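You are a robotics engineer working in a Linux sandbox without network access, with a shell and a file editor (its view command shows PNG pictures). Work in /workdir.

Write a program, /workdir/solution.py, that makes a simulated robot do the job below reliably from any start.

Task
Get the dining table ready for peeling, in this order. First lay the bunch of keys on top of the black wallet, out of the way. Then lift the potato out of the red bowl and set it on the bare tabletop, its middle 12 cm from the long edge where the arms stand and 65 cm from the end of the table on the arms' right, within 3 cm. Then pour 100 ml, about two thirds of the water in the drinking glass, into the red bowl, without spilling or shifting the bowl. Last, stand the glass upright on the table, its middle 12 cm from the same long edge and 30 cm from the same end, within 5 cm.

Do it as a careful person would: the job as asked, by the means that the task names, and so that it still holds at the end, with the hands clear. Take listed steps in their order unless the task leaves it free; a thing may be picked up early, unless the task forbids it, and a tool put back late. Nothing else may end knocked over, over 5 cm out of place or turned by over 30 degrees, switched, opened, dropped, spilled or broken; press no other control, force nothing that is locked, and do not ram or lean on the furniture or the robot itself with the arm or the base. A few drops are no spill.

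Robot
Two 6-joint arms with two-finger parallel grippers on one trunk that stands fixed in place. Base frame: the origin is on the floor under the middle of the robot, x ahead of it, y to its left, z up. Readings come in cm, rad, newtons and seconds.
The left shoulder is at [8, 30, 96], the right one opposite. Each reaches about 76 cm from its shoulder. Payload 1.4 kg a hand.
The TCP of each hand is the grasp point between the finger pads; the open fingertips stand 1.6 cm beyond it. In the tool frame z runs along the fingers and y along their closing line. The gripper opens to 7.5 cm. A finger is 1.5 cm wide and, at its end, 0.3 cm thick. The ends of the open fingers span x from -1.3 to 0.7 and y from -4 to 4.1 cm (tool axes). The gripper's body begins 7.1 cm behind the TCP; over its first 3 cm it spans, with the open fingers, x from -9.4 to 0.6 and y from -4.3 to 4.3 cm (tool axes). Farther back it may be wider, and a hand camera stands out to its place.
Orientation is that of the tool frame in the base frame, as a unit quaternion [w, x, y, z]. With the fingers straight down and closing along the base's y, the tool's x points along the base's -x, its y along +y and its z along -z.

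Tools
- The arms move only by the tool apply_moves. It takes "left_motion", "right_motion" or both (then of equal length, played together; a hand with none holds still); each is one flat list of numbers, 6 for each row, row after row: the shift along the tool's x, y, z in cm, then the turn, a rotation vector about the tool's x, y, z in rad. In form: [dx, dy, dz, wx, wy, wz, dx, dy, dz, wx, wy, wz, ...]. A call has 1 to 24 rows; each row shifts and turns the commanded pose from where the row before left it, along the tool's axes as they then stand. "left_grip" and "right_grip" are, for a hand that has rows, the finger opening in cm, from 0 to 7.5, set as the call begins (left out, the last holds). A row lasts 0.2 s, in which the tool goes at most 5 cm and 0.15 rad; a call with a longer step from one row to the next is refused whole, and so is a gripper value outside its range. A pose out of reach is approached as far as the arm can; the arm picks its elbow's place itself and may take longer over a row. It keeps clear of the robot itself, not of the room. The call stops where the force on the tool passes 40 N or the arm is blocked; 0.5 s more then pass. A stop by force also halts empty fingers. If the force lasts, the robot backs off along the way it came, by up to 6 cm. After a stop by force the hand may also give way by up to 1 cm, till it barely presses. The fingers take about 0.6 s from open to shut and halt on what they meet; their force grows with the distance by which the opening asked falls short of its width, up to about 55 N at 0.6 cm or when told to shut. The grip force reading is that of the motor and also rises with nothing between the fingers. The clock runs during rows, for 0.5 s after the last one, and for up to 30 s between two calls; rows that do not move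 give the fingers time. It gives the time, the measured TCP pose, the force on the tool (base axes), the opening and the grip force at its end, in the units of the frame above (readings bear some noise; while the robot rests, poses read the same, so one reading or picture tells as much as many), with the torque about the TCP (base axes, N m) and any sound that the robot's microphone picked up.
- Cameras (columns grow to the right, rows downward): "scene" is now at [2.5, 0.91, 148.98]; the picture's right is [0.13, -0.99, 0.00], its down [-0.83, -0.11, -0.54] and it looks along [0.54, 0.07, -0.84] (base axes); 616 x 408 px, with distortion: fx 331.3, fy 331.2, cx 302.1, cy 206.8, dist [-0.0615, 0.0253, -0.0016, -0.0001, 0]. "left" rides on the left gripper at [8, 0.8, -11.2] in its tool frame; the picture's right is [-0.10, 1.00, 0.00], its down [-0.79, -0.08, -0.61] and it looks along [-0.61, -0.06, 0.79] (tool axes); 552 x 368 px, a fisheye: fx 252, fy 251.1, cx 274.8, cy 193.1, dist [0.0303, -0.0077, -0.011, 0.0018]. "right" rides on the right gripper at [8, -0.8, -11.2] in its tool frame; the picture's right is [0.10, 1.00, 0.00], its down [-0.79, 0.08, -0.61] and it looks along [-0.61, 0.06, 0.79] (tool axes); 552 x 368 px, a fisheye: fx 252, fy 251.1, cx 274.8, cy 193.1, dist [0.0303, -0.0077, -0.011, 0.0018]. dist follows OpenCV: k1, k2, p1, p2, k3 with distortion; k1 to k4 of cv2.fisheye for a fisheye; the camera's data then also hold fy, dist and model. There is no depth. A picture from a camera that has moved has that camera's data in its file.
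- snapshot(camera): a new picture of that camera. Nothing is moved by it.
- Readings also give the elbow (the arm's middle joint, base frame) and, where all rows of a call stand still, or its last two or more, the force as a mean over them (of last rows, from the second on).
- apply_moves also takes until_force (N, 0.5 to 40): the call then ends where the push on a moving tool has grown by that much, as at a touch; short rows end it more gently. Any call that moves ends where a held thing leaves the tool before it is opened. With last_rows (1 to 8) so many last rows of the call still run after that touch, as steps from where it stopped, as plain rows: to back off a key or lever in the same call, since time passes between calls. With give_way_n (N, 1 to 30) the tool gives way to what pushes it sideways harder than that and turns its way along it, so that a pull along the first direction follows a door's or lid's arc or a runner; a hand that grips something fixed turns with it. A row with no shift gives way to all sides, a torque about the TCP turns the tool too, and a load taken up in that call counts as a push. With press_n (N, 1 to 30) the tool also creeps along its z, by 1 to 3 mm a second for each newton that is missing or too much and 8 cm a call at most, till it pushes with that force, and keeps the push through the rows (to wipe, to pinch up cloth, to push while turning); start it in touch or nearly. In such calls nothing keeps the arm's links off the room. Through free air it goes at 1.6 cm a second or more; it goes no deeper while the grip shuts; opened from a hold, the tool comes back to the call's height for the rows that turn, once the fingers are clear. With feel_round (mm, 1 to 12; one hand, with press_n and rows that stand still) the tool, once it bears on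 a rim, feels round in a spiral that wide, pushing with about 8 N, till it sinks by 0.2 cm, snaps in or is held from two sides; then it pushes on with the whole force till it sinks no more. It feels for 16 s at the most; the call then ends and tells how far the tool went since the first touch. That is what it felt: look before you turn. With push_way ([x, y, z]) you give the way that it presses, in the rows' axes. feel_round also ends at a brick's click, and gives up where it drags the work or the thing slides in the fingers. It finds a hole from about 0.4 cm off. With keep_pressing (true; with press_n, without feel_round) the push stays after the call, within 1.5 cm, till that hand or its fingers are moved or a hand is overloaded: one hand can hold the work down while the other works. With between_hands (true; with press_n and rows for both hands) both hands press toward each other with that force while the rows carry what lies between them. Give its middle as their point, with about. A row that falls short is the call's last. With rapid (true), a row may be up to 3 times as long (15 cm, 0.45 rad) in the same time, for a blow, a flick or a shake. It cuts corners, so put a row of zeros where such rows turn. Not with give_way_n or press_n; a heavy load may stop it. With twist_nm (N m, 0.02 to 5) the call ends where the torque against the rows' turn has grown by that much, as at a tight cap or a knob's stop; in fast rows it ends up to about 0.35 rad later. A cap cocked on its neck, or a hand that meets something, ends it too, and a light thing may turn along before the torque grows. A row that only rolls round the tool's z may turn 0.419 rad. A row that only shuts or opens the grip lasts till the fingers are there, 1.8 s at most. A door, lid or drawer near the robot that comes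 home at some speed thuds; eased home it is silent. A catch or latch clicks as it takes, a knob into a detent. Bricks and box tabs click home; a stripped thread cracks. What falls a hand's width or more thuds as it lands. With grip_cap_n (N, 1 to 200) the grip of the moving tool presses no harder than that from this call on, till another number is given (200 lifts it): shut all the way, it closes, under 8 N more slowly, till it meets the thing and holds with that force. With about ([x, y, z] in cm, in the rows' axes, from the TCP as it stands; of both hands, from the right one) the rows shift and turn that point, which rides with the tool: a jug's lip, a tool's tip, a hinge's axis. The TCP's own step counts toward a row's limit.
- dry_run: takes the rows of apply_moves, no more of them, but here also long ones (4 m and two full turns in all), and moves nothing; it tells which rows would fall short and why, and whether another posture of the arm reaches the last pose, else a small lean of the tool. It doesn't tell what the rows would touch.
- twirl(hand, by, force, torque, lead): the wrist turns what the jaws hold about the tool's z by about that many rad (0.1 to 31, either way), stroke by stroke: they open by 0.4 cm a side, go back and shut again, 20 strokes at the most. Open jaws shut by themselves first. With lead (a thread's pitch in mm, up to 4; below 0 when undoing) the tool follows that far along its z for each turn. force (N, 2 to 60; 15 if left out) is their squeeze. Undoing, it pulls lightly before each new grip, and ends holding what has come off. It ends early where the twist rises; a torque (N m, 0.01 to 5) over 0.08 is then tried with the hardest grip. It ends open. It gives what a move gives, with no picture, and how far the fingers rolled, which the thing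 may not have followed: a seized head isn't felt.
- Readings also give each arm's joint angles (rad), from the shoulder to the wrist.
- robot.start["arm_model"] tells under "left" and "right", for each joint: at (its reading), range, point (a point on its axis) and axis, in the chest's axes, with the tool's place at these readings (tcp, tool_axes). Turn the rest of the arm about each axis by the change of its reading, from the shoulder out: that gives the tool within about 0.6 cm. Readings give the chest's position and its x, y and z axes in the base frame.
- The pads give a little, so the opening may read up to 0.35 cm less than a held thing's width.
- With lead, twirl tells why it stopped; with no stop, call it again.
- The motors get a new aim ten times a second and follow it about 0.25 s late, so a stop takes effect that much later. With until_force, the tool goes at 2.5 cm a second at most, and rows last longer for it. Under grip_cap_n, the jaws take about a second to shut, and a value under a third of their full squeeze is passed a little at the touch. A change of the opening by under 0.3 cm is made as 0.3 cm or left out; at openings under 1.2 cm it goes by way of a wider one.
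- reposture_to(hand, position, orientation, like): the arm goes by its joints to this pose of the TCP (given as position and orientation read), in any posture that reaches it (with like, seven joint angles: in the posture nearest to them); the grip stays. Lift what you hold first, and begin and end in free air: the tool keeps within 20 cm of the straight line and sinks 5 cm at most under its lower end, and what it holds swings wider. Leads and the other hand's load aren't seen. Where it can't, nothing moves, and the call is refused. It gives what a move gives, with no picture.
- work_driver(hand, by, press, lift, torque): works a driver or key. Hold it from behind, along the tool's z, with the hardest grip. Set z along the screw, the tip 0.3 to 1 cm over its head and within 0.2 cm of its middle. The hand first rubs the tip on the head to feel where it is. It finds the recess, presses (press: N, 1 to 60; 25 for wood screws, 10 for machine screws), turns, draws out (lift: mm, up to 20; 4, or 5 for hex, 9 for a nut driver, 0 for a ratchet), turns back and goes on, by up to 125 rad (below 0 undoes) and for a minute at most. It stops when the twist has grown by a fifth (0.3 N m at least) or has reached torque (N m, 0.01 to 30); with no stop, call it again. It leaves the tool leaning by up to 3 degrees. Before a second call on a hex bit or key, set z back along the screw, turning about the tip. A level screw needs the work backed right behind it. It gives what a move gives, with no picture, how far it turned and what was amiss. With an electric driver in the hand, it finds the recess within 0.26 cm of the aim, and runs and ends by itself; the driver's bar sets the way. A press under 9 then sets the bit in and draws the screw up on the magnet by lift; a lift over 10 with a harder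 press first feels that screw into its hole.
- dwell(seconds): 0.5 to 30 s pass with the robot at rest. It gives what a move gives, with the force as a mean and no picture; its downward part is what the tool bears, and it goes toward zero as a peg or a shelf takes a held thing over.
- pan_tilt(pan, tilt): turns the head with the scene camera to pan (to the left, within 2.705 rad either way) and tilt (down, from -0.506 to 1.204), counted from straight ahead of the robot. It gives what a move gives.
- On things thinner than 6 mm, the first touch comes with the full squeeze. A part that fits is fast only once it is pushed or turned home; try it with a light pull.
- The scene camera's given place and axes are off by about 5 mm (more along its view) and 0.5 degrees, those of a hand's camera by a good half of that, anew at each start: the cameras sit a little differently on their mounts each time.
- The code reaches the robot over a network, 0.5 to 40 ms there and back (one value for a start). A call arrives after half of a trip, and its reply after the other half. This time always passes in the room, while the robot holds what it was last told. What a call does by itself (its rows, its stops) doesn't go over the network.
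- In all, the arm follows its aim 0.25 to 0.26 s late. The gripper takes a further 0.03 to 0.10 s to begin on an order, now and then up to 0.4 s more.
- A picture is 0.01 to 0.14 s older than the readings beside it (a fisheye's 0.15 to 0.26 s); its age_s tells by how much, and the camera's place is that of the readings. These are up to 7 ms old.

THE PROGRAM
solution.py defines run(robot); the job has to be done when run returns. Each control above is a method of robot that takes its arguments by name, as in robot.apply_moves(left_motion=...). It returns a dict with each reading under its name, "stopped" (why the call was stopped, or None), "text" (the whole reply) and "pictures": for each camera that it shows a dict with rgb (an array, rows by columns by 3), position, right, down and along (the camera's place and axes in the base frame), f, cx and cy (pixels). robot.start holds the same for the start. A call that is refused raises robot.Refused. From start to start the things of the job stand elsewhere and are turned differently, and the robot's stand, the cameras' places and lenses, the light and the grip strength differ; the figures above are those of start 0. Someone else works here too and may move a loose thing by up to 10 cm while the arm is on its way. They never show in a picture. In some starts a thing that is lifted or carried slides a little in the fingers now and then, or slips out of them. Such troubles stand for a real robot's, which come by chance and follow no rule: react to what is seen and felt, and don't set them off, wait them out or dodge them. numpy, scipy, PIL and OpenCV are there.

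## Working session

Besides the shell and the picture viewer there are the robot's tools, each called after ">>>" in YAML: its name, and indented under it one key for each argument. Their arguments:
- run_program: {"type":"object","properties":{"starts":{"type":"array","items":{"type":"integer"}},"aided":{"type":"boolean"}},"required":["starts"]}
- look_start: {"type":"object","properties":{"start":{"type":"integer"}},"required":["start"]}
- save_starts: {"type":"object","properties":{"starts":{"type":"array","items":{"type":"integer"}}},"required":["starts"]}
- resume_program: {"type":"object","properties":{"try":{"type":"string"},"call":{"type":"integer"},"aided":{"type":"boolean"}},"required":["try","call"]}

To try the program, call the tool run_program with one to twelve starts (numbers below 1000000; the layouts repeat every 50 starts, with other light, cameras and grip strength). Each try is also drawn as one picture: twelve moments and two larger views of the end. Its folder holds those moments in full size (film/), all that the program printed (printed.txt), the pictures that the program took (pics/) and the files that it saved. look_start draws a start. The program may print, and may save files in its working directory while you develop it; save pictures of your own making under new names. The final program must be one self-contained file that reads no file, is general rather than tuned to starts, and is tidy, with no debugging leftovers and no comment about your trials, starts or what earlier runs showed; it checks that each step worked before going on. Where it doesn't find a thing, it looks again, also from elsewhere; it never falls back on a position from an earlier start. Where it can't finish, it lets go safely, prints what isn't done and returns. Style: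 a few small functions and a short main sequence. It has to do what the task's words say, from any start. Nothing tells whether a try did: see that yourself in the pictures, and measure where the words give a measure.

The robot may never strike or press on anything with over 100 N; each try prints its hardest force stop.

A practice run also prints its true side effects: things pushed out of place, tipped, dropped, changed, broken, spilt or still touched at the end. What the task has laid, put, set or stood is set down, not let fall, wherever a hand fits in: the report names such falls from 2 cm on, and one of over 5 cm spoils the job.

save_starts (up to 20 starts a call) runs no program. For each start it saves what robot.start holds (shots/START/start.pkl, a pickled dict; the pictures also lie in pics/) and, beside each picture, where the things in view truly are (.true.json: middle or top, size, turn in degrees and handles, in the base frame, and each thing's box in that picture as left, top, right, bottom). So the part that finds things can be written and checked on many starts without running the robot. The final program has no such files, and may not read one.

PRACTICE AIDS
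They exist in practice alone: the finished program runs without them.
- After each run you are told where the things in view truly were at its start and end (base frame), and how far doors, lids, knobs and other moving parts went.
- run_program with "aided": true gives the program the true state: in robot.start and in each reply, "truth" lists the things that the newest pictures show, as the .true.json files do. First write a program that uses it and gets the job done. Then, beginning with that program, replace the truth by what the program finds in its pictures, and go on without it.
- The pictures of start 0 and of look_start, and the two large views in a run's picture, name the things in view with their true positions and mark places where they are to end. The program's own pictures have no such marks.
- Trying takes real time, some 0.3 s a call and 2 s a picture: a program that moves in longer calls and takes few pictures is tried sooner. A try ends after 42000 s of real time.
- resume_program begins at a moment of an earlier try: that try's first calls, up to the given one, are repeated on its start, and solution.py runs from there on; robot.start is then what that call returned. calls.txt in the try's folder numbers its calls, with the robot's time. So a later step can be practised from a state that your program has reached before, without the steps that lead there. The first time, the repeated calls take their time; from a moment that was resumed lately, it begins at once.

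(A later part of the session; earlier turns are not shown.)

>>> run_program:
  starts: [1,6]
  aided: true

```text
start 1: the program ran to its end; ended at 56 s after 51 calls; force stops 0; side effects: none; picture: runs/005_start1/film.png
truly, at the start (base frame, cm): bunch of keys middle [65.5, 7.4, 79.3], turned 179.0 degrees; wallet middle [51.3, 37.5, 79.9], turned 40.0 degrees; potato middle [61.0, -13.0, 81.7], turned 180.0 degrees; dining table top [87.0, 10.0, 79.0], turned -180.0 degrees; glass middle [53.1, -31.7, 84.5], turned 25.0 degrees; bowl middle [61.0, -13.0, 82.0], turned -180.0 degrees; charging plug middle [79.8, 30.4, 79.4], turned -108.0 degrees
truly, at the end (base frame, cm): bunch of keys middle [65.5, 7.4, 79.3], turned 179.0 degrees; wallet middle [51.4, 37.5, 79.9], turned 40.0 degrees; potato middle [61.0, -13.0, 81.7], turned 180.0 degrees; dining table top [87.0, 10.0, 79.0], turned -180.0 degrees; glass middle [53.1, -31.7, 84.5], turned 25.0 degrees; bowl middle [61.0, -13.0, 82.0], turned -180.0 degrees; charging plug middle [79.8, 30.4, 79.4], turned -108.0 degrees; phone middle [88.4, 27.7, 79.4], turned -108.0 degrees
 F [ 0.  -0.5  3. ] w 6.5 0.1
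18 down left t 21.0 at [65.35  6.83 82.09] ypr [ 4.03 42.04  0.03] F [-1.9  0.9  1.4] w 6.5 0.0
19 down left t 21.9 at [65.27  6.87 81.42] ypr [ 4.21 42.39  0.3 ] F [ 2.  -1.3  2.1] w 6.5 0.1
20 down left t 22.9 at [65.42  6.94 81.19] ypr [ 4.19 42.14  0.11] F [ 6.2 -3.6  0.5] w 6.5 0.1
21 down left t 23.9 at [65.46  6.78 81.1 ] ypr [ 3.98 41.94 -0.04] F [ 3.6 -1.1  1.1] w 6.5 0.1
22 down left t 24.8 at [65.47  6.77 80.85] ypr [ 3.95 41.89 -0.08] F [ 1.  -0.4  1.9] w 6.5 0.1
23 down left t 25.7 at [65.53  6.74 80.84] ypr [ 3.87 41.74 -0.2 ] F [-1.1  0.6  2. ] w 6.5 0.0
24 down left t 26.6 at [65.57  6.72 80.84] ypr [ 3.8  41.59 -0.31] F [1.4 0.1 5.5] w 6.48 0.2
25 down left t 27.6 at [65.52  6.75 80.76] ypr [ 3.85 41.69 -0.23] F [ 0.2 -0.5  5.6] w 6.48 0.0
26 down left t 28.5 at [65.51  6.79 80.64] ypr [ 4.04 41.75 -0.06] F [-0.3 -0.5  7.1] w 6.48 0.0
32 pre left t 33.3 at [65.37  7.03 82.23] ypr [ 3.77 41.9  -0.17] F [ 5.2 -2.6 -1.1] w 6.5 0.0
   [call 33 stopped: stopped in row 2 (left hand): the force on the tool changed by as much as was asked; the commanded pose now lies on the row's line, as far along as the tool got ]
stopped in row 2 (left hand): the force on the tool changed by as much as was asked; the commanded pose now lies on the row's line, as far along as the tool got
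33 touch left t 34.2 at [65.28  6.93 82.14] ypr [ 3.73 42.05 -0.06] F [ 1.1 -0.2 -0.7] w 6.5 0.0
time: 34.2
left_position: [65.39, 6.94, 82.43]
left_orientation: [0.415, -0.054, 0.908, 0.011]
left_contact_force: [1.1, -0.2, -0.7]
left_ft_torque: [0.01, 0.01, 0.02]
left_width: 6.5
left_gripper_force: 0.0
left_joint angles: [0.447, 1.094, 0.0, 0.965, 0.302, 1.965, 0.401]
left_elbow: [29.0, 18.99,
34 shut left t 36.6 at [65.27  6.94 82.17] ypr [ 3.76 42.09 -0.02] F [-4.3  3.5 -0.5] w 0.0 38.8
37 lift left t 39.3 at [65.17  6.99 87.11] ypr [ 4.15 42.84  0.56] F [-5.3  3.4 -2. ] w 0.0 38.6
42  left t 45.8 at [50.58 37.48 87.42] ypr [ 9.34 41.95  0.06] F [ 3.5  1.1 -0.9] w 0.0 38.9
46  left t 48.7 at [50.52 37.43 83.93] ypr [ 9.19 41.83 -0.04] F [-0.1 -1.5  2.2] w 0.0 38.9
goal [50.59 37.38 82.39]
None
47 touch left t 51.0 at [51.32 37.56 82.23] ypr [ 9.19 39.94 -0.04] F [-1.4 -1.1  3.8] w 0.0 39.2
{'name': 'bunch of keys', 'centre': [65.5, 7.4, 79.3], 'size': [7.0, 6.4, 0.7], 'yaw': 179.0, 'tilt': 0, 'foot_top_z': [79.0, 79.7]} {'name': 'wallet', 'centre': [51.4, 37.5, 79.9], 'size': [11.0, 9.2, 1.8], 'yaw': 40.0, 'tilt': 0, 'foot_top_z': [79.0, 80.8]}

start 6: the program crashed; ended at 12 s after 9 calls; force stops 0; side effects: none; picture: runs/005_start6/film.png
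truly, at the start (base frame, cm): bunch of keys middle [66.3, 0.8, 79.3], turned 48.0 degrees; wallet middle [55.9, 29.2, 79.9], turned -180.0 degrees; potato middle [61.0, -23.0, 81.7], turned 180.0 degrees; dining table top [87.0, 0.0, 79.0], turned -180.0 degrees; glass middle [55.9, -53.3, 84.5], turned -144.0 degrees; bowl middle [61.0, -23.0, 82.0], turned -180.0 degrees; charging plug middle [79.8, 20.4, 79.4], turned -108.0 degrees
truly, at the end (base frame, cm): bunch of keys middle [66.3, 0.8, 79.3], turned 48.0 degrees; wallet middle [55.9, 29.2, 79.9], turned -180.0 degrees; potato middle [61.0, -23.0, 81.7], turned 180.0 degrees; dining table top [87.0, 0.0, 79.0], turned -180.0 degrees; glass middle [55.9, -53.3, 84.5], turned -144.0 degrees; bowl middle [61.0, -23.0, 82.0], turned -180.0 degrees; charging plug middle [79.8, 20.4, 79.4], turned -108.0 degrees; phone middle [88.4, 17.7, 79.4], turned -108.0 degrees; charging cable middle [102.5, 16.1, 87.2]
[ 0.1   0.    0.    0.    3.69 -1.3  -8.01] [-0.22 -0.06  0.14]
[ 0.13  0.    0.    0.    3.71 -1.18 -7.94] [-0.22 -0.06  0.14]
[ 0.15  0.    0.    0.    3.9  -1.14 -7.95]
keys [66.76 -0.24 79.16  0.84] 48.12469170081947 0.7442423488463633 {'name': 'bunch of keys', 'centre': [66.3, 0.8, 79.3], 'size': [7.0, 6.4, 0.7], 'yaw': 48.0, 'tilt': 0, 'foot_top_z': [79.0, 79.7]}
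off axis 73.95933965593076 38.95933965593077
Traceback (most recent call last):
  File "solution.py", line 497, in run
    try: main(robot)
         ~~~~^^^^^^^
  File "solution.py", line 509, in main
    L.settle(g+2.5*UP,ax,grip=6.5); show(L,'pre'); v=L.look()
    ~~~~~~~~^^^^^^^^^^^^^^^^^^^^^^
  File "solution.py", line 426, in settle
    stopped = self.move(position, axes, **options)
  File "solution.py", line 421, in move
    return self.follow(lambda share: (here + share * (position - here), turn(share * twist) @ now), **options)
           ~~~~~~~~~~~^^^^^^^^^^^^^^^^^^^^^^^^^^^^^^^^^^^^^^^^^^^^^^^^^^^^^^^^^^^^^^^^^^^^^^^^^^^^^^^^^^^^^^^^
  File "solution.py", line 416, in follow
    return self.travel(posture_at, 5 * max(norm(q - p) / speed, norm(turn_of(b @ a.T)) / spin), **options)
           ~~~~~~~~~~~^^^^^^^^^^^^^^^^^^^^^^^^^^^^^^^^^^^^^^^^^^^^^^^^^^^^^^^^^^^^^^^^^^^^^^^^^^^^^^^^^^^^
  File "solution.py", line 396, in travel
    stopped = self.play([posture_at(share) for share in shares], **options)
                         ~~~~~~~~~~^^^^^^^
  File "solution.py", line 413, in posture_at
    raise Failed(f"the {self.side} arm does not reach far enough")
<run_path>.Failed: the left arm does not reach far enough
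```

```bash
cd /workdir; cat runs/005_start1/printed.txt | cut -c1-220; cat runs/005_start6/printed.txt | cut -c1-220
```

```text
[ 0.09  0.    0.    0.    0.6  -1.48 -2.42] [ 0.25 -0.16 -0.2 ]
[ 0.11  0.    0.    0.    0.6  -1.21 -2.24] [ 0.25 -0.16 -0.2 ]
[ 0.14  0.    0.    0.    0.75 -1.15 -2.18]
keys [65.4   6.98 79.5   3.21] 183.9098597982859 0.784616177883138 {'name': 'bunch of keys', 'centre': [65.5, 7.4, 79.3], 'size': [7.0, 6.4, 0.7], 'yaw': 179.0, 'tilt': 0, 'foot_top_z': [79.0, 79.7]}
off axis 24.711432769456586 0.0
12 pre left t 16.0 at [65.44  6.93 83.21] ypr [ 4.09 41.94 -0.04] F [-1.1  1.8  1.1] w 6.5 0.0
keys [65.13  6.75 79.52  3.22] 0.6965387407986406 goal z 80.59081034800835
15 down left t 18.2 at [65.37  6.96 83.01] ypr [ 4.14 42.04  0.03] F [ 1.7 -0.7  2. ] w 6.5 0.0
16 down left t 19.1 at [65.41  6.94 82.67] ypr [ 4.14 42.04  0.03] F [-1.5  1.9  1.6] w 6.5 0.1
17 down left t 20.1 at [65.43  6.93 82.48] ypr [ 4.09 41.94 -0.04] F [ 0.  -0.5  3. ] w 6.5 0.1
18 down left t 21.0 at [65.35  6.83 82.09] ypr [ 4.03 42.04  0.03] F [-1.9  0.9  1.4] w 6.5 0.0
19 down left t 21.9 at [65.27  6.87 81.42] ypr [ 4.21 42.39  0.3 ] F [ 2.  -1.3  2.1] w 6.5 0.1
20 down left t 22.9 at [65.42  6.94 81.19] ypr [ 4.19 42.14  0.11] F [ 6.2 -3.6  0.5] w 6.5 0.1
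21 down left t 23.9 at [65.46  6.78 81.1 ] ypr [ 3.98 41.94 -0.04] F [ 3.6 -1.1  1.1] w 6.5 0.1
22 down left t 24.8 at [65.47  6.77 80.85] ypr [ 3.95 41.89 -0.08] F [ 1.  -0.4  1.9] w 6.5 0.1
23 down left t 25.7 at [65.53  6.74 80.84] ypr [ 3.87 41.74 -0.2 ] F [-1.1  0.6  2. ] w 6.5 0.0
24 down left t 26.6 at [65.57  6.72 80.84] ypr [ 3.8  41.59 -0.31] F [1.4 0.1 5.5] w 6.48 0.2
25 down left t 27.6 at [65.52  6.75 80.76] ypr [ 3.85 41.69 -0.23] F [ 0.2 -0.5  5.6] w 6.48 0.0
26 down left t 28.5 at [65.51  6.79 80.64] ypr [ 4.04 41.75 -0.06] F [-0.3 -0.5  7.1] w 6.48 0.0
32 pre left t 33.3 at [65.37  7.03 82.23] ypr [ 3.77 41.9  -0.17] F [ 5.2 -2.6 -1.1] w 6.5 0.0
   [call 33 stopped: stopped in row 2 (left hand): the force on the tool changed by as much as was asked; the commanded pose now lies on the row's line, as far along as the tool got ]
stopped in row 2 (left hand): the force on the tool changed by as much as was asked; the commanded pose now lies on the row's line, as far along as the tool got
33 touch left t 34.2 at [65.28  6.93 82.14] ypr [ 3.73 42.05 -0.06] F [ 1.1 -0.2 -0.7] w 6.5 0.0
time: 34.2
left_position: [65.39, 6.94, 82.43]
left_orientation: [0.415, -0.054, 0.908, 0.011]
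left_contact_force: [1.1, -0.2, -0.7]
left_ft_torque: [0.01, 0.01, 0.02]
left_width: 6.5
left_gripper_force: 0.0
left_joint angles: [0.447, 1.094, 0.0, 0.965, 0.302, 1.965, 0.401]
left_elbow: [29.0, 18.99,
34 shut left t 36.6 at [65.27  6.94 82.17] ypr [ 3.76 42.09 -0.02] F [-4.3  3.5 -0.5] w 0.0 38.8
37 lift left t 39.3 at [65.17  6.99 87.11] ypr [ 4.15 42.84  0.56] F [-5.3  3.4 -2. ] w 0.0 38.6
42  left t 45.8 at [50.58 37.48 87.42] ypr [ 9.34 41.95  0.06] F [ 3.5  1.1 -0.9] w 0.0 38.9
46  left t 48.7 at [50.52 37.43 83.93] ypr [ 9.19 41.83 -0.04] F [-0.1 -1.5  2.2] w 0.0 38.9
goal [50.59 37.38 82.39]
None
47 touch left t 51.0 at [51.32 37.56 82.23] ypr [ 9.19 39.94 -0.04] F [-1.4 -1.1  3.8] w 0.0 39.2
{'name': 'bunch of keys', 'centre': [65.5, 7.4, 79.3], 'size': [7.0, 6.4, 0.7], 'yaw': 179.0, 'tilt': 0, 'foot_top_z': [79.0, 79.7]} {'name': 'wallet', 'centre': [51.4, 37.5, 79.9], 'size': [11.0, 9.2, 1.8], 'yaw': 40.0,
[ 0.1   0.    0.    0.    3.69 -1.3  -8.01] [-0.22 -0.06  0.14]
[ 0.13  0.    0.    0.    3.71 -1.18 -7.94] [-0.22 -0.06  0.14]
[ 0.15  0.    0.    0.    3.9  -1.14 -7.95]
keys [66.76 -0.24 79.16  0.84] 48.12469170081947 0.7442423488463633 {'name': 'bunch of keys', 'centre': [66.3, 0.8, 79.3], 'size': [7.0, 6.4, 0.7], 'yaw': 48.0, 'tilt': 0, 'foot_top_z': [79.0, 79.7]}
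off axis 73.95933965593076 38.95933965593077
Traceback (most recent call last):
  File "solution.py", line 497, in run
    try: main(robot)
         ~~~~^^^^^^^
  File "solution.py", line 509, in main
    L.settle(g+2.5*UP,ax,grip=6.5); show(L,'pre'); v=L.look()
    ~~~~~~~~^^^^^^^^^^^^^^^^^^^^^^
  File "solution.py", line 426, in settle
    stopped = self.move(position, axes, **options)
  File "solution.py", line 421, in move
    return self.follow(lambda share: (here + share * (position - here), turn(share * twist) @ now), **options)
           ~~~~~~~~~~~^^^^^^^^^^^^^^^^^^^^^^^^^^^^^^^^^^^^^^^^^^^^^^^^^^^^^^^^^^^^^^^^^^^^^^^^^^^^^^^^^^^^^^^^
  File "solution.py", line 416, in follow
    return self.travel(posture_at, 5 * max(norm(q - p) / speed, norm(turn_of(b @ a.T)) / spin), **options)
           ~~~~~~~~~~~^^^^^^^^^^^^^^^^^^^^^^^^^^^^^^^^^^^^^^^^^^^^^^^^^^^^^^^^^^^^^^^^^^^^^^^^^^^^^^^^^^^^
  File "solution.py", line 396, in travel
    stopped = self.play([posture_at(share) for share in shares], **options)
                         ~~~~~~~~~~^^^^^^^
  File "solution.py", line 413, in posture_at
    raise Failed(f"the {self.side} arm does not reach far enough")
<run_path>.Failed: the left arm does not reach far enough
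```

```bash
cd /workdir; ls; ls dev runs
```

```text
__pycache__
dev
pics
runs
shots
solution.py
start0
dev:
a1.py
a10.py
a11.py
a12.py
a13.py
a14.py
a15.py
a16.py
a17.py
a2.py
a3.py
a4.py
a5.py
a6.py
a7.py
a8.py
a9.py
cam0.py
dbg.py
e1.py
e2.py
e3.py
kin.py
ld.py
lib0.py
man.pkl
man.py
man2.py
mk.sh
montage.py
o0
o1
obs.pkl
off.py
old_p1.py
p1_see.py
p2_things.py
p3_arm.py
reg.pkl

runs:
002_start6
003_start0
004_start1
004_start10
004_start12
004_start13
004_start2
004_start3
004_start4
004_start5
004_start6
004_start7
004_start8
004_start9
005_start1
005_start6
```

```bash
cd /workdir/dev; cat p1_see.py; cat p2_things.py
```

```text
"""Keys onto the wallet, potato onto the table, 100 ml into the bowl, glass back down.

Lengths are in cm, in the base frame. The head camera finds the table and the things on it.
The room's straight lines in the hand cameras show how far each arm's joint readings are off,
and the hand cameras then guide the fingers over the last stretch.
"""
import cv2
import numpy as np
from scipy.optimize import brentq, least_squares
from scipy.spatial.transform import Rotation

TOP = 79.0                                   # height of the tabletop
TABLE_DEPTH, TABLE_LENGTH, TABLE_THICK = 82.0, 140.0, 3.4
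UP = np.array([0.0, 0.0, 1.0])
GREY = (1, 1, 1)                             # mixes of log red, green and blue


class Failed(Exception):
    """A step cannot be finished."""


# ---------------------------------------------------------------- geometry and search

def turn(vector):
    return Rotation.from_rotvec(vector).as_matrix()


def turn_of(matrix):
    return Rotation.from_matrix(matrix).as_rotvec()


def norm(vector):
    return np.linalg.norm(vector, axis=-1)


def xyz(x, y, z):
    return np.stack(np.broadcast_arrays(x, y, z), -1).astype(float)


def circle(radius, angle, z):
    return xyz(radius * np.cos(angle), radius * np.sin(angle), z)


def grid(*axes):
    return np.stack(np.meshgrid(*axes, indexing="ij"), -1).reshape(-1, len(axes)).astype(float)


def best_of(score, candidates):
    """The candidate (a row) with the highest score."""
    parts = np.array_split(candidates, len(candidates) // 400 + 1)
    return candidates[np.concatenate([score(part) for part in parts]).argmax()]


def climb(score, guess, spread, rounds=20, count=200):
    """Maximise a vectorised score near a guess by the cross-entropy method."""
    random = np.random.default_rng(0)
    mean, cov = np.array(guess, float), np.diag(np.square(spread))
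    for _ in range(rounds):
        tries = random.multivariate_normal(mean, cov, count)
        steps = tries[np.argsort(-score(tries))[:count // 8]] - mean
        mean, cov = mean + steps.mean(0), 0.3 * cov + 0.7 * steps.T @ steps / len(steps)
    return mean, float(score(mean[None])[0])


# ---------------------------------------------------------------- pictures

def blur(image, sigma):
    return cv2.GaussianBlur(image, (0, 0), sigma)


def sample(image, pixels):
    """Bilinear look-up at any array of (column, row); zero outside the image."""
    flat = pixels.astype(np.float32).reshape(len(pixels), -1, 2)
    return cv2.remap(image, flat, None, cv2.INTER_LINEAR).reshape(pixels.shape[:-1] + image.shape[2:])


class View:
    """A picture, its camera, and a mask of the pixels that show the room."""

    def __init__(self, picture):
        self.rgb = picture["rgb"].astype(np.float32)
        self.place = np.array(picture["position"], float)
        self.axes = turn(turn_of(np.transpose([picture[k] for k in ("right", "down", "along")])))
        self.focal = np.float32([picture["f"], picture.get("fy", picture["f"])])
        self.centre = np.float32([picture["cx"], picture["cy"]])
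        self.dist = np.float32(picture.get("dist", np.zeros(5)))
        self.fisheye = picture.get("model") == "fisheye"
        self.clear = np.zeros(self.rgb.shape[:2], np.float32)
        self.clear[3:-3, 3:-3] = 1
        if self.fisheye:
            rows, columns = np.indices(self.clear.shape)
            self.clear[np.hypot(columns - self.centre[0], rows - self.centre[1]) > 1.05 * self.focal[0]] = 0

    def project(self, points):
        x, y, z = np.moveaxis(np.float32(points - self.place) @ np.float32(self.axes), -1, 0)
        k = self.dist
        if self.fisheye:
            r = np.sqrt(x * x + y * y) + 1e-6
            angle = np.arctan2(r, z)
            a2 = np.minimum(angle * angle, 2)
            scale = angle * (1 + a2 * (k[0] + a2 * (k[1] + a2 * (k[2] + a2 * k[3])))) / r
            u, v = x * scale, y * scale
        else:
            x, y = x / np.maximum(z, 1), y / np.maximum(z, 1)
            r2 = np.minimum(x * x + y * y, 3)
            scale = 1 + r2 * (k[0] + r2 * (k[1] + r2 * k[4]))
            u = x * scale + 2 * k[2] * x * y + k[3] * (r2 + 2 * x * x)
            v = y * scale + 2 * k[3] * x * y + k[2] * (r2 + 2 * y * y)
        return np.stack([u * self.focal[0] + self.centre[0], v * self.focal[1] + self.centre[1]], -1)

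    def rays(self, pixels):
        lens = np.array([[self.focal[0], 0, self.centre[0]], [0, self.focal[1], self.centre[1]], [0, 0, 1]], float)
        undistort = cv2.fisheye.undistortPoints if self.fisheye else cv2.undistortPoints
        rays = xyz(*undistort(pixels[:, None].astype(float), lens, self.dist.astype(float))[:, 0].T, 1)
        return rays / norm(rays)[:, None] @ self.axes.T

    def hide(self, points, margin=0):
        """Mask out a convex body."""
        ahead = points[(points - self.place) @ self.axes[:, 2] > 0.5]
        if len(ahead) > 2:
            hull = cv2.convexHull(np.int32(self.project(ahead)))
            cv2.fillConvexPoly(self.clear, hull, 0)
            cv2.polylines(self.clear, [hull], True, 0, 2 * margin + 1)

    def slopes(self, mix, sigma):
        """Gradient of a mix of the log colours, squashed so that faint and strong edges count alike."""
        slope = np.dstack(np.gradient(blur(np.log(self.rgb + 15) @ np.float32(mix), sigma))[::-1])
        size = norm(slope)
        return slope * (self.clear / (size + 3 * np.median(size[self.clear > 0]) + 1e-4))[..., None]

    def edge(self, slopes, line):
        """Gradient across (toward the left as one goes) and along each piece of a line in space."""
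        pixels = self.project(line)
        way = np.diff(pixels, axis=-2)
        dx, dy = np.moveaxis(way, -1, 0) / (np.sqrt(way[..., 0] ** 2 + way[..., 1] ** 2) + 1e-6)
        gx, gy = np.moveaxis(sample(slopes, pixels[..., 1:, :] - way / 2), -1, 0)
        return gx * dy - gy * dx, gx * dx + gy * dy


def edge_points(view):
    """For each edge pixel its ray, the normal of the plane through it and the camera, and a weight."""
    slope = np.dstack(np.gradient(blur(np.sqrt(view.rgb.mean(2) + 20), 1.1))[::-1])
    size = norm(slope) + 1e-6
    way, pixels = slope / size[..., None], np.dstack(np.indices(size.shape)[::-1])
    before, after = sample(size, pixels - way), sample(size, pixels + way)
    faint = np.percentile(size[view.clear > 0], 40)
    crest = (view.clear > 0) & (size > faint) & (size > before) & (size > after)
    way, before, after, size = way[crest], before[crest], after[crest], size[crest]
    pixels = pixels[crest] + way * ((before - after) / (before + after - 2 * size) / 2)[:, None]
    rays = view.rays(pixels)
    normals = np.cross(rays, view.rays(pixels + way[:, ::-1] * [1, -1]))
    return rays, normals / norm(normals)[:, None], np.minimum(size / faint / 5, 1)


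def line_sharpness(rays, normals, weights, axis, angles, width):
    """How well the edges gather into lines along one axis, for small turns about the other two."""
    b, c = (axis + 1) % 3, (axis + 2) % 3
    off_axis = 1 - rays[:, axis] ** 2
    use = (abs(normals[:, axis]) < 0.27 * np.sqrt(off_axis)) & (off_axis > 0.1)
    rays, normals, weights, off_axis = rays[use], normals[use], weights[use], off_axis[use]
    rising = normals[:, c] * rays[:, b] > normals[:, b] * rays[:, c]
    drift = grid(angles, angles) @ (rays[:, [b, c]].T * rays[:, axis] / off_axis)
    count = int(16 / width)
    spot = (np.arctan2(rays[:, c], rays[:, b]) - drift + 4 + 8 * rising) / width
    low = spot.astype(int) + count * np.arange(len(spot))[:, None]
    votes = sum(np.bincount((low + k).ravel(), (weights * share).ravel(), count * len(spot))
                for k, share in ((0, 1 - spot % 1), (1, spot % 1)))
    votes = np.float32(votes).reshape(len(spot), count)
    peaks = np.maximum(cv2.GaussianBlur(votes, (7, 1), 1) - cv2.blur(votes, (15, 1)), 0)
    return np.moveaxis(np.square(peaks).sum(1).reshape(1, len(angles), -1), [0, 1, 2], [axis, b, c])


def true_axes(view, room, reach):
    """The camera's axes, turned by up to about reach degrees till the room's lines run true."""
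    rays, normals, weights = edge_points(view)
    into_room = room.T
    for step, count in ((1.25, reach // 1.25), (0.4, 4), (0.1, 4)):
        angles, width = np.radians(step * np.arange(-count, count + 1)), np.radians(max(0.14, step / 4))
        total = sum(line_sharpness(rays @ into_room.T, normals @ into_room.T, weights, axis, angles, width)
                    for axis in range(3))
        into_room = turn(angles[list(np.unravel_index(total.argmax(), total.shape))]) @ into_room
    return room @ into_room @ view.axes


# ---------------------------------------------------------------- the table

class Table:
    """The tabletop, found by its outline and the joint across its middle."""

    def __init__(self, view, axes):
        self.corner, self.axes = TOP * UP, axes
        deep, long = TABLE_DEPTH, TABLE_LENGTH
        ends = [((0, 8, z), (0, long - 8, z)) for z in (0, -TABLE_THICK)] + [((deep, 2, 0), (deep, long - 2, 0))]
        ends += [((8, y, 0), (deep, y, 0)) for y in (0, long / 2 - 0.4, long / 2 + 0.4, long)]
        lines = np.array([np.linspace(self.at(*a), self.at(*b), 50) for a, b in ends])

        def score(shifts, slopes):
            square, along = view.edge(slopes, lines + shifts[:, None, None])
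            return (abs(square) - abs(along)).mean((1, 2)) - 0.005 * shifts[:, 2] ** 2

        coarse, fine = view.slopes(GREY, 2.0), view.slopes(GREY, 1.0)
        shift = best_of(lambda s: score(s, coarse), grid(np.arange(30, 75), np.arange(-100, -40), [0]))
        shift, self.quality = climb(lambda s: score(s, fine), shift, [0.6, 0.6, 0.6])
        self.corner, self.seen_too_high = xyz(shift[0], shift[1], TOP), shift[2]

    def at(self, from_edge, from_end, above=0.0):
        return self.corner + xyz(from_edge, from_end, above) @ self.axes.T


# ---------------------------------------------------------------- the things

WOOD, STEEL, BLACK, RED = (140, 100, 78), (130, 128, 124), (42, 42, 42), (140, 30, 28)
BLUE, BRASS, PEEL = (65, 85, 150), (145, 115, 50), (150, 115, 62)


def tints(rgb):
    """Brightness, red over green and green over blue, all as logarithms."""
    return np.log(np.float32(rgb) + 15) @ np.float32([[0.12, 1, 0], [0.12, -1, 1], [0.12, 0, -1]])


class Sketch:
    """A thing as seen from above: coloured bars (start, end, width, colour) or an oval on a ground."""

    def __init__(self, ground, height, extent, step, paint):
        x, y = np.mgrid[-extent:extent:0.05, -extent:extent:0.05]
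        image = np.full(x.shape + (3,), ground, np.float32)
        for inside, colour in paint(x, y):
            image[inside] = colour
        near = cv2.distanceTransform(np.uint8((image == ground).all(2)), cv2.DIST_L2, 3) * 0.05 < 3 * step
        every = (slice(None, None, round(step / 0.05)),) * 2
        self.points = xyz(x, y, 0)[every][near[every]]
        self.tints = tints(blur(image, 0.5 * step / 0.05))[every][near[every]]
        self.height, self.step = height, step

    def likeness(self, view, image, poses):
        """Correlation with the picture for each pose (x, y, z, yaw)."""
        points = poses[:, None, :3] + self.points @ turn(-poses[:, 3:] * UP)
        seen = sample(image, view.project(points))
        weight, seen = seen[..., 3:], seen[..., :3]
        total = weight.sum(1, keepdims=True) + 1e-6
        a, b = [t - (t * weight).sum(1, keepdims=True) / total for t in (seen, self.tints[None])]
        ab, aa, bb = [((t * weight).sum(1, keepdims=True) / total).sum((1, 2)) for t in (a * b, a * a, b * b)]
        return ab / np.sqrt((aa + 0.002) * (bb + 0.002)) * np.minimum(1, 1.3 * weight.mean((1, 2)))

    def find(self, view, spots, yaws):
        """The best pose near any of the spots (x, y), and its likeness."""
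        per_cm = view.focal[0] / norm(xyz(*spots.mean(0), TOP) - view.place)
        coarse, fine = [np.dstack([tints(blur(view.rgb, max(0.5, k * self.step * per_cm))), view.clear])
                        for k in (0.6, 0.3)]
        z = TOP + self.height
        poses = np.array([(x, y, z, yaw) for x, y in spots for yaw in yaws])
        pose = best_of(lambda p: self.likeness(view, coarse, p), poses)
        return climb(lambda p: self.likeness(view, fine, p) - 0.02 * (p[:, 2] - z) ** 2,
                     pose, [self.step, self.step, 0.3, 0.12])


def paint_keys(x, y):
    """Three keys fanned out from a ring; the middle one points along x."""
    ring = np.hypot(x + 2.3, y)
    layers = [(abs(ring - 1.15) < 0.12, STEEL)]
    for angle, head, blade in ((-0.56, BLUE, STEEL), (0, STEEL, BRASS), (0.56, BLACK, STEEL)):
        along = (x + 2.3) * np.cos(angle) + y * np.sin(angle)
        aside = y * np.cos(angle) - (x + 2.3) * np.sin(angle)
        layers += [((abs(along - 4.2) < 1.45) & (abs(aside) < 0.42), blade),
                   ((along - 1.85) ** 4 + aside ** 4 < 1.15 ** 4, head)]
    return layers


def paint_wallet(x, y):
    return [((abs(x) < 5.5) & (abs(y) < 4.6), BLACK)]


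def paint_potato(x, y):
    return [(np.hypot(x / 4.2, y / 2.85) < 1, PEEL)]


KEYS = Sketch(WOOD, 0.4, 5.5, 0.4, paint_keys)
WALLET = Sketch(WOOD, 1.2, 9, 0.9, paint_wallet)
POTATO_IN_BOWL = Sketch(RED, 2.7, 7, 0.6, paint_potato)
POTATO_ON_TABLE = Sketch(WOOD, 2.2, 7, 0.6, paint_potato)


class Vessel:
    """A round thing, found by its outline: radii at heights, and the colour mix that it raises."""

    def __init__(self, heights, radii, mix):
        self.z = np.linspace(heights[0], heights[-1], 16)
        self.r, self.mix = np.interp(self.z, heights, radii), mix

    def outline(self, eye):
        """The outline in the vessel's own frame, anticlockwise as seen from each eye."""
        away, bearing = np.hypot(eye[:, :1], eye[:, 1:2]), np.arctan2(eye[:, 1:2], eye[:, :1])
        side = np.arccos(np.clip((self.r + np.gradient(self.r, self.z) * (eye[:, 2:] - self.z)) / away, -1, 1))
        sweep = np.linspace(0, 1, 16)[1:-1]
        rim = side[:, -1:] + sweep * (2 * np.pi * (eye[:, 2:] > self.z[-1]) - 2 * side[:, -1:])
        return np.concatenate([circle(self.r, bearing + side, self.z), circle(self.r[-1], bearing + rim, self.z[-1]),
                               circle(self.r, bearing - side, self.z)[:, ::-1]], 1)

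    def match(self, view, slopes, feet):
        line = feet[:, None] + self.outline(view.place - feet)
        return view.edge(slopes, line)[0].mean(1)


BOWL = Vessel((1.5, 3, 4.5, 5.9), (5.5, 6.35, 7.05, 7.48), (1, -0.6, -0.4))
GLASS = Vessel((0.5, 11), (2.83, 3.37), (-1, 0, 0))
```

```bash
cd /workdir/dev; cat p3_arm.py; cat dbg.py; cat e3.py; cat ld.py; cat off.py; cat mk.sh
```

```text
# ---------------------------------------------------------------- the arms

JOINTS = [0, 1, 3, 4, 5, 6]                  # the third reading is no joint
LOOSE = [0, 4, 5, 6]                         # joints whose readings are off, and by about how much
LOOSE_BY = np.radians([0.4, 4, 1.5, 4])
PARKED = np.array([-1.2, 0.1, 0, 1.5, 0.9, 1.57, 0])
OPEN = 7.5
FINGER_TIP = np.array([0.7, 0, 1.6])         # the corner that touches first, in tool axes
FINGER_EDGES = np.array([np.linspace(a, b, 16) for a, b in (
    ((-4.22, 3.75, -4), (-1.58, 3.75, 0.3)), ((0.7, 4.02, 1.5), (0.7, 4.36, -0.8)), ((0.7, 4.36, -0.8), (0.7, 5.7, -4.2)))])
FINGER_BODY = np.array([(0.9, 0, 1.9), (-1.6, 0, 1.9), (0.9, 0.6, 1.9), (0.9, 2.6, -4.5), (0.9, 2.8, -6.5), (-5.5, 0, -6.5)])


def hand_axes(heading, pitch):
    """Tool axes with the fingers along a heading, pitched down, and closing level."""
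    return Rotation.from_euler("ZY", [heading, np.pi / 2 + pitch]).as_matrix()


def eased(count):
    share = np.linspace(0, 1, count + 1)
    return share * share * (3 - 2 * share)


class Arm:
    """One arm. All poses are true ones: the joint offsets found so far are taken into account."""

    def __init__(self, robot, side):
        self.robot, self.side, self.state = robot, side, robot.start
        model, chest = robot.start["arm_model"][side], np.array(robot.start["chest position"])
        self.home, self.limits = np.array(model["at"]), np.array(model["range"])
        self.hinges, self.pivots = np.array(model["axis"]), model["point"] + chest
        self.home_tool = model["tcp"] + chest, turn(turn_of(np.transpose(model["tool_axes"])))
        self.offsets, self.mount, self.sightings = np.zeros(7), None, []

    def read(self, name):
        return np.array(self.state[f"{self.side}_{name}"])

    def chain(self, joints):
        """Tool position and axes, and each joint's pivot and hinge, by the arm's model."""
        spin, shift, pivots, hinges = np.eye(3), np.zeros(3), [], []
        for step, pivot, hinge in zip(turn(self.hinges * (joints - self.home)[:, None]), self.pivots, self.hinges):
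            pivots.append(spin @ pivot + shift)
            hinges.append(spin @ hinge)
            spin, shift = spin @ step, shift + spin @ (pivot - step @ pivot)
        return spin @ self.home_tool[0] + shift, spin @ self.home_tool[1], np.array(pivots), np.array(hinges)

    def drift(self):
        """The offsets turn the hand everywhere, but leave its position right in the home posture."""
        return self.chain(self.home + self.offsets)[0] - self.home_tool[0]

    def pose(self):
        position, axes = self.chain(self.read("joint angles") + self.offsets)[:2]
        return position - self.drift(), axes

    def joints_for(self, position, axes, joints=None):
        """The joint readings at a pose, or None where it is out of reach."""
        joints, goal = np.array(self.home if joints is None else joints), position + self.drift()
        for _ in range(40):
            at, now, pivots, hinges = self.chain(joints + self.offsets)
            miss = np.r_[goal - at, 20 * turn_of(axes @ now.T)]
            if norm(miss) < 0.005:
                return joints
            rates = np.c_[np.cross(hinges, at - pivots), 20 * hinges][JOINTS]
            step = np.linalg.solve(rates @ rates.T + 0.3 * np.eye(6), rates @ miss)
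            joints[JOINTS] = np.clip(joints[JOINTS] + step * min(1, 0.4 / norm(step)),
                                     *(self.limits[JOINTS] + [0.04, -0.04]).T)
        return None

    def reaches(self, position, axes):
        return self.joints_for(position, axes) is not None

    def bearing(self, point):
        return np.arctan2(point[1] - self.pivots[0, 1], point[0] - self.pivots[0, 0])

    def play(self, postures, grip=None, **options):
        """Go through a list of joint postures, one row each."""
        poses = [self.chain(joints)[:2] for joints in postures]
        rows = [np.r_[a.T @ (q - p), turn_of(a.T @ b)] for (p, a), (q, b) in zip(poses, poses[1:])]
        if grip is not None:
            options[f"{self.side}_grip"] = float(grip)
        self.state = self.robot.apply_moves(**{f"{self.side}_motion": np.ravel(rows).tolist()}, **options)
        return self.state["stopped"]

    def travel(self, posture_at, rows, **options):
        """Follow a path of postures (a function of 0..1) in calls that start and stop gently."""
        calls = int(rows // 24) + 1
        for call in range(calls):
            shares = (call + eased(max(2, int(np.ceil(rows / calls))))) / calls
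            stopped = self.play([posture_at(share) for share in shares], **options)
            if stopped:
                return stopped
        return None

    def swing(self, joints):
        start = self.read("joint angles")
        return self.travel(lambda share: start + share * (joints - start), 18 * abs(joints - start).sum() + 2)

    def follow(self, pose_at, speed=12, spin=0.35, **options):
        """Follow a path of poses (a function of 0..1) at a mean speed in cm/s and rad/s."""
        start = self.read("joint angles")
        (p, a), (q, b) = pose_at(0), pose_at(1)

        def posture_at(share):
            joints = self.joints_for(*pose_at(share), start)
            if joints is None:
                raise Failed(f"the {self.side} arm does not reach far enough")
            return joints

        return self.travel(posture_at, 5 * max(norm(q - p) / speed, norm(turn_of(b @ a.T)) / spin), **options)

    def move(self, position, axes=None, **options):
        here, now = self.pose()
        twist = np.zeros(3) if axes is None else turn_of(axes @ now.T)
        return self.follow(lambda share: (here + share * (position - here), turn(share * twist) @ now), **options)

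    def settle(self, position, axes, within=0.15, **options):
        """Move, and make up for what the soft joints fall short."""
        for _ in range(4):
            stopped = self.move(position, axes, **options)
            here, now = self.pose()
            if stopped or max(norm(here - position), 12 * norm(turn_of(axes @ now.T))) < within:
                break
        return stopped

    def grip(self, width, rows=5, **options):
        self.play([self.read("joint angles")] * (rows + 1), width, **options)
        return float(self.read("width"))

    def look(self):
        """A picture from the hand's camera, with the gripper masked out."""
        self.state = self.robot.dwell(seconds=0.5)
        view = View(self.robot.snapshot(camera=self.side)["pictures"][self.side])
        position, axes = self.chain(self.read("joint angles"))[:2]
        view.place, view.axes = axes.T @ (view.place - position), axes.T @ view.axes
        if self.mount is None:
            self.mount = mount_shift(view)
        view.place += self.mount
        for side in (1, -1):
            view.hide((FINGER_BODY + [0, self.read("width") / 2 - 0.15, 0]) * [1, side, 1], 3)
        view.hide(grid([1.0, -9.4], [-6.3, -3, 0, 3, 6.3], [-5.4, -8, -11]), 3)
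        self.eye = view.place, view.axes
        return self.placed(view)

    def placed(self, view):
        position, axes = self.pose()
        view.place, view.axes = position + axes @ self.eye[0], axes @ self.eye[1]
        return view

    def calibrate(self, view, room):
        """Refit the joint offsets, with the orientation that the room's lines give in one more view."""
        axes = true_axes(view, room, 4 if len(self.sightings) > 1 else 13) @ self.eye[1].T
        self.sightings.append((self.read("joint angles"), axes))

        def misses(loose):
            self.offsets[LOOSE] = loose
            off = [turn_of(self.chain(joints + self.offsets)[1] @ seen.T) for joints, seen in self.sightings]
            return np.r_[np.ravel(off) / np.radians(0.3), 0.5 * loose / LOOSE_BY]

        self.offsets[LOOSE] = least_squares(misses, self.offsets[LOOSE], loss="soft_l1", x_scale=0.01).x
        return self.placed(view)


def mount_shift(view):
    """How far a hand camera sits off its given place, by the open fingers' outline (view in tool axes)."""
    edges, shift = np.concatenate([FINGER_EDGES, FINGER_EDGES * [1, -1, 1]]), np.zeros(3)
    for sigma, spread in ((2.5, 0.25), (1.0, 0.1)):
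        slopes = view.slopes(GREY, sigma)
        shift = climb(lambda s: abs(view.edge(slopes, edges - s[:, None, None])[0]).mean((1, 2))
                      - 0.1 * np.square(s).sum(1), shift, [spread] * 3, 12)[0]
    return shift


import pickle
np.set_printoptions(precision=2,suppress=True,linewidth=170)
class Rec:
    def __init__(s,robot):
        s.r=robot; s.log=[('start',{},robot.start)]; s.start=robot.start; s.Refused=robot.Refused; s.truth={}; s.note(robot.start)
    def note(s,o): s.truth.update({t['name']:t for t in o.get('truth') or []})
    def __getattr__(s,n):
        def f(**k):
            o=getattr(s.r,n)(**k); s.log.append((n,k,o)); s.note(o)
            if o.get('stopped'): print('   [call',len(s.log)-1,'stopped:',o['stopped'],']')
            return o
        return f
    def save(s): pickle.dump(s.log,open('log.pkl','wb'))
def show(a,tag=''):
    p,R=a.pose(); print(len(a.robot.log)-1,tag,a.side,'t',a.state['time'],'at',p,'ypr',Rotation.from_matrix(R@hand_axes(0,0).T).as_euler('ZYX',degrees=True),'F',a.read('contact_force'),'w',a.read('width'),a.read('gripper_force'))
def run(robot):
    robot=Rec(robot)
    try: main(robot)
    finally: robot.save()
def main(robot):
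    L,R=Arm(robot,'left'),Arm(robot,'right'); room=np.eye(3); rad=np.radians
    for p,ax in (((36,26,103),hand_axes(0,rad(40))),((38,20,104),hand_axes(rad(-25),rad(50)))):
        L.move(np.array(p,float),ax); L.calibrate(L.look(),room); print(np.degrees(L.offsets),L.mount)
    k=np.array(robot.truth['bunch of keys']['centre']); b=L.bearing(k)
    L.move(k+circle(-6.4,b,13.7),hand_axes(b,rad(45))); v=L.calibrate(L.look(),room); print(np.degrees(L.offsets))
    k=np.array(robot.truth['bunch of keys']['centre'])
    f,q=KEYS.find(v,k[:2]+grid(np.arange(-4,4,.6),np.arange(-4,4,.6)),np.radians(np.arange(0,360,15))); print('keys',f,np.degrees(f[3]),q,robot.truth['bunch of keys'])
    d=(f[3]-b+np.pi/2)%np.pi-np.pi/2; h=b+np.clip(d,-rad(35),rad(35)); print('off axis',np.degrees(d),np.degrees(d-h+b))
    ax=hand_axes(h,rad(42)); spot=xyz(f[0],f[1],TOP)+circle(-.7,f[3],0); g=spot-ax@FINGER_TIP
    L.settle(g+2.5*UP,ax,grip=6.5); show(L,'pre'); v=L.look()
    print('keys',*KEYS.find(v,f[:2]+grid(np.arange(-1,1,.4),np.arange(-1,1,.4)),[f[3]]),'goal z',g[2])
    for i in range(12):
        L.move(L.pose()[0]-.35*UP); show(L,'down')
    L.look()
    L.move(L.pose()[0]+3.5*UP); L.settle(g+1.5*UP,ax); show(L,'pre')
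    print(L.move(g-1.5*UP,until_force=5,speed=1.5)); show(L,'touch'); print(L.state['text'][:300])
    L.grip(0,7); show(L,'shut'); L.look()
    L.move(L.pose()[0]+6*UP,speed=5); show(L,'lift'); L.look()
    w=np.array(robot.truth['wallet']['centre']); ax=hand_axes(L.bearing(w),rad(42)); g=xyz(w[0],w[1],TOP+1.8)-ax@FINGER_TIP
    L.settle(g+5*UP,ax); show(L); L.look(); L.settle(g+1.5*UP,ax); show(L); print('goal',g)
    print(L.move(g-1*UP,until_force=4,speed=1.5)); show(L,'touch')
    L.grip(6.5); L.move(L.pose()[0]+[-3,0,10]); L.look(); print(robot.truth['bunch of keys'],robot.truth['wallet'])
import pickle,numpy as np,cv2,time,sys,glob,os
from montage import montage
np.set_printoptions(precision=2,suppress=True,linewidth=190)
def load(run):
    "list of dicts: cam, pic, state (last readings), truth"
    log=pickle.load(open(f'/workdir/runs/{run}/log.pkl','rb')); out=[]; T={}
    for i,(n,k,o) in enumerate(log):
        if 'left_position' in o: st=o
        T=dict(T); T.update({t['name']:t for t in o.get('truth') or []})
        for c,p in o.get('pictures',{}).items(): out.append(dict(call=i,cam=c,pic=p,state=st,truth=T))
    return out
def dots(im,uv,col=(0,255,0),S=1,r=10):
    for u in np.reshape(uv,(-1,2)):
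        if np.all(np.abs(u)<5000): cv2.circle(im,tuple(np.round(((u+.5)*S-.5)*16).astype(int)),r,col,-1,cv2.LINE_AA,4)
def bgr(v): return v.rgb[...,::-1].astype(np.uint8).copy()
R4=[f'004_start{s}' for s in (1,2,3,4,5,6,7,8,9,10,12,13)]
"offline helper: views with orientation corrected by the fitted joint offsets"
from ld import *; from p1_see import *; import kin
MAN=pickle.load(open('/workdir/dev/man.pkl','rb'))
def offsets(run,side,m):
    D=[d for d in MAN[run] if d[1]==side]
    ex=lambda x:np.radians([x[0],0,0,0,x[1],x[2],x[3]])
    def res(x): return np.r_[np.ravel([np.degrees(turn_of(kin.fk(m,q+ex(x))[1]@kin.fk(m,q)[1].T))-w for k,c,w,q in D]),x[0]*.5]
    return ex(least_squares(res,np.zeros(4),loss='soft_l1',f_scale=.3).x)
def views(run):
    P=load(run); M=P[0]['state']['arm_model']; O={s:offsets(run,s,M[s]) for s in M}
    for p in P:
        v=p['view']=View(p['pic']); s=p['cam']
        if s!='scene':
            q=np.array(p['state'][s+'_joint angles']); a,A,_=kin.fk(M[s],q); b,B,_=kin.fk(M[s],q+O[s])
            t=np.array(p["state"][s+"_position"]); v.place=t+b-a+B@A.T@(v.place-t); v.axes=B@A.T@v.axes; p['shift']=b-a; p['off']=np.degrees(O[s])
            cv2.fillPoly(v.clear,[np.array([(205,148),(225,148),(228,270),(322,270),(325,148),(355,148),(455,250),(455,300),(400,368),(150,368),(105,265)])],0)
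    return P
#!/bin/sh
cd /workdir/dev; cat p1_see.py p2_things.py p3_arm.py "$@" > ../solution.py; python3 -m py_compile ../solution.py
```

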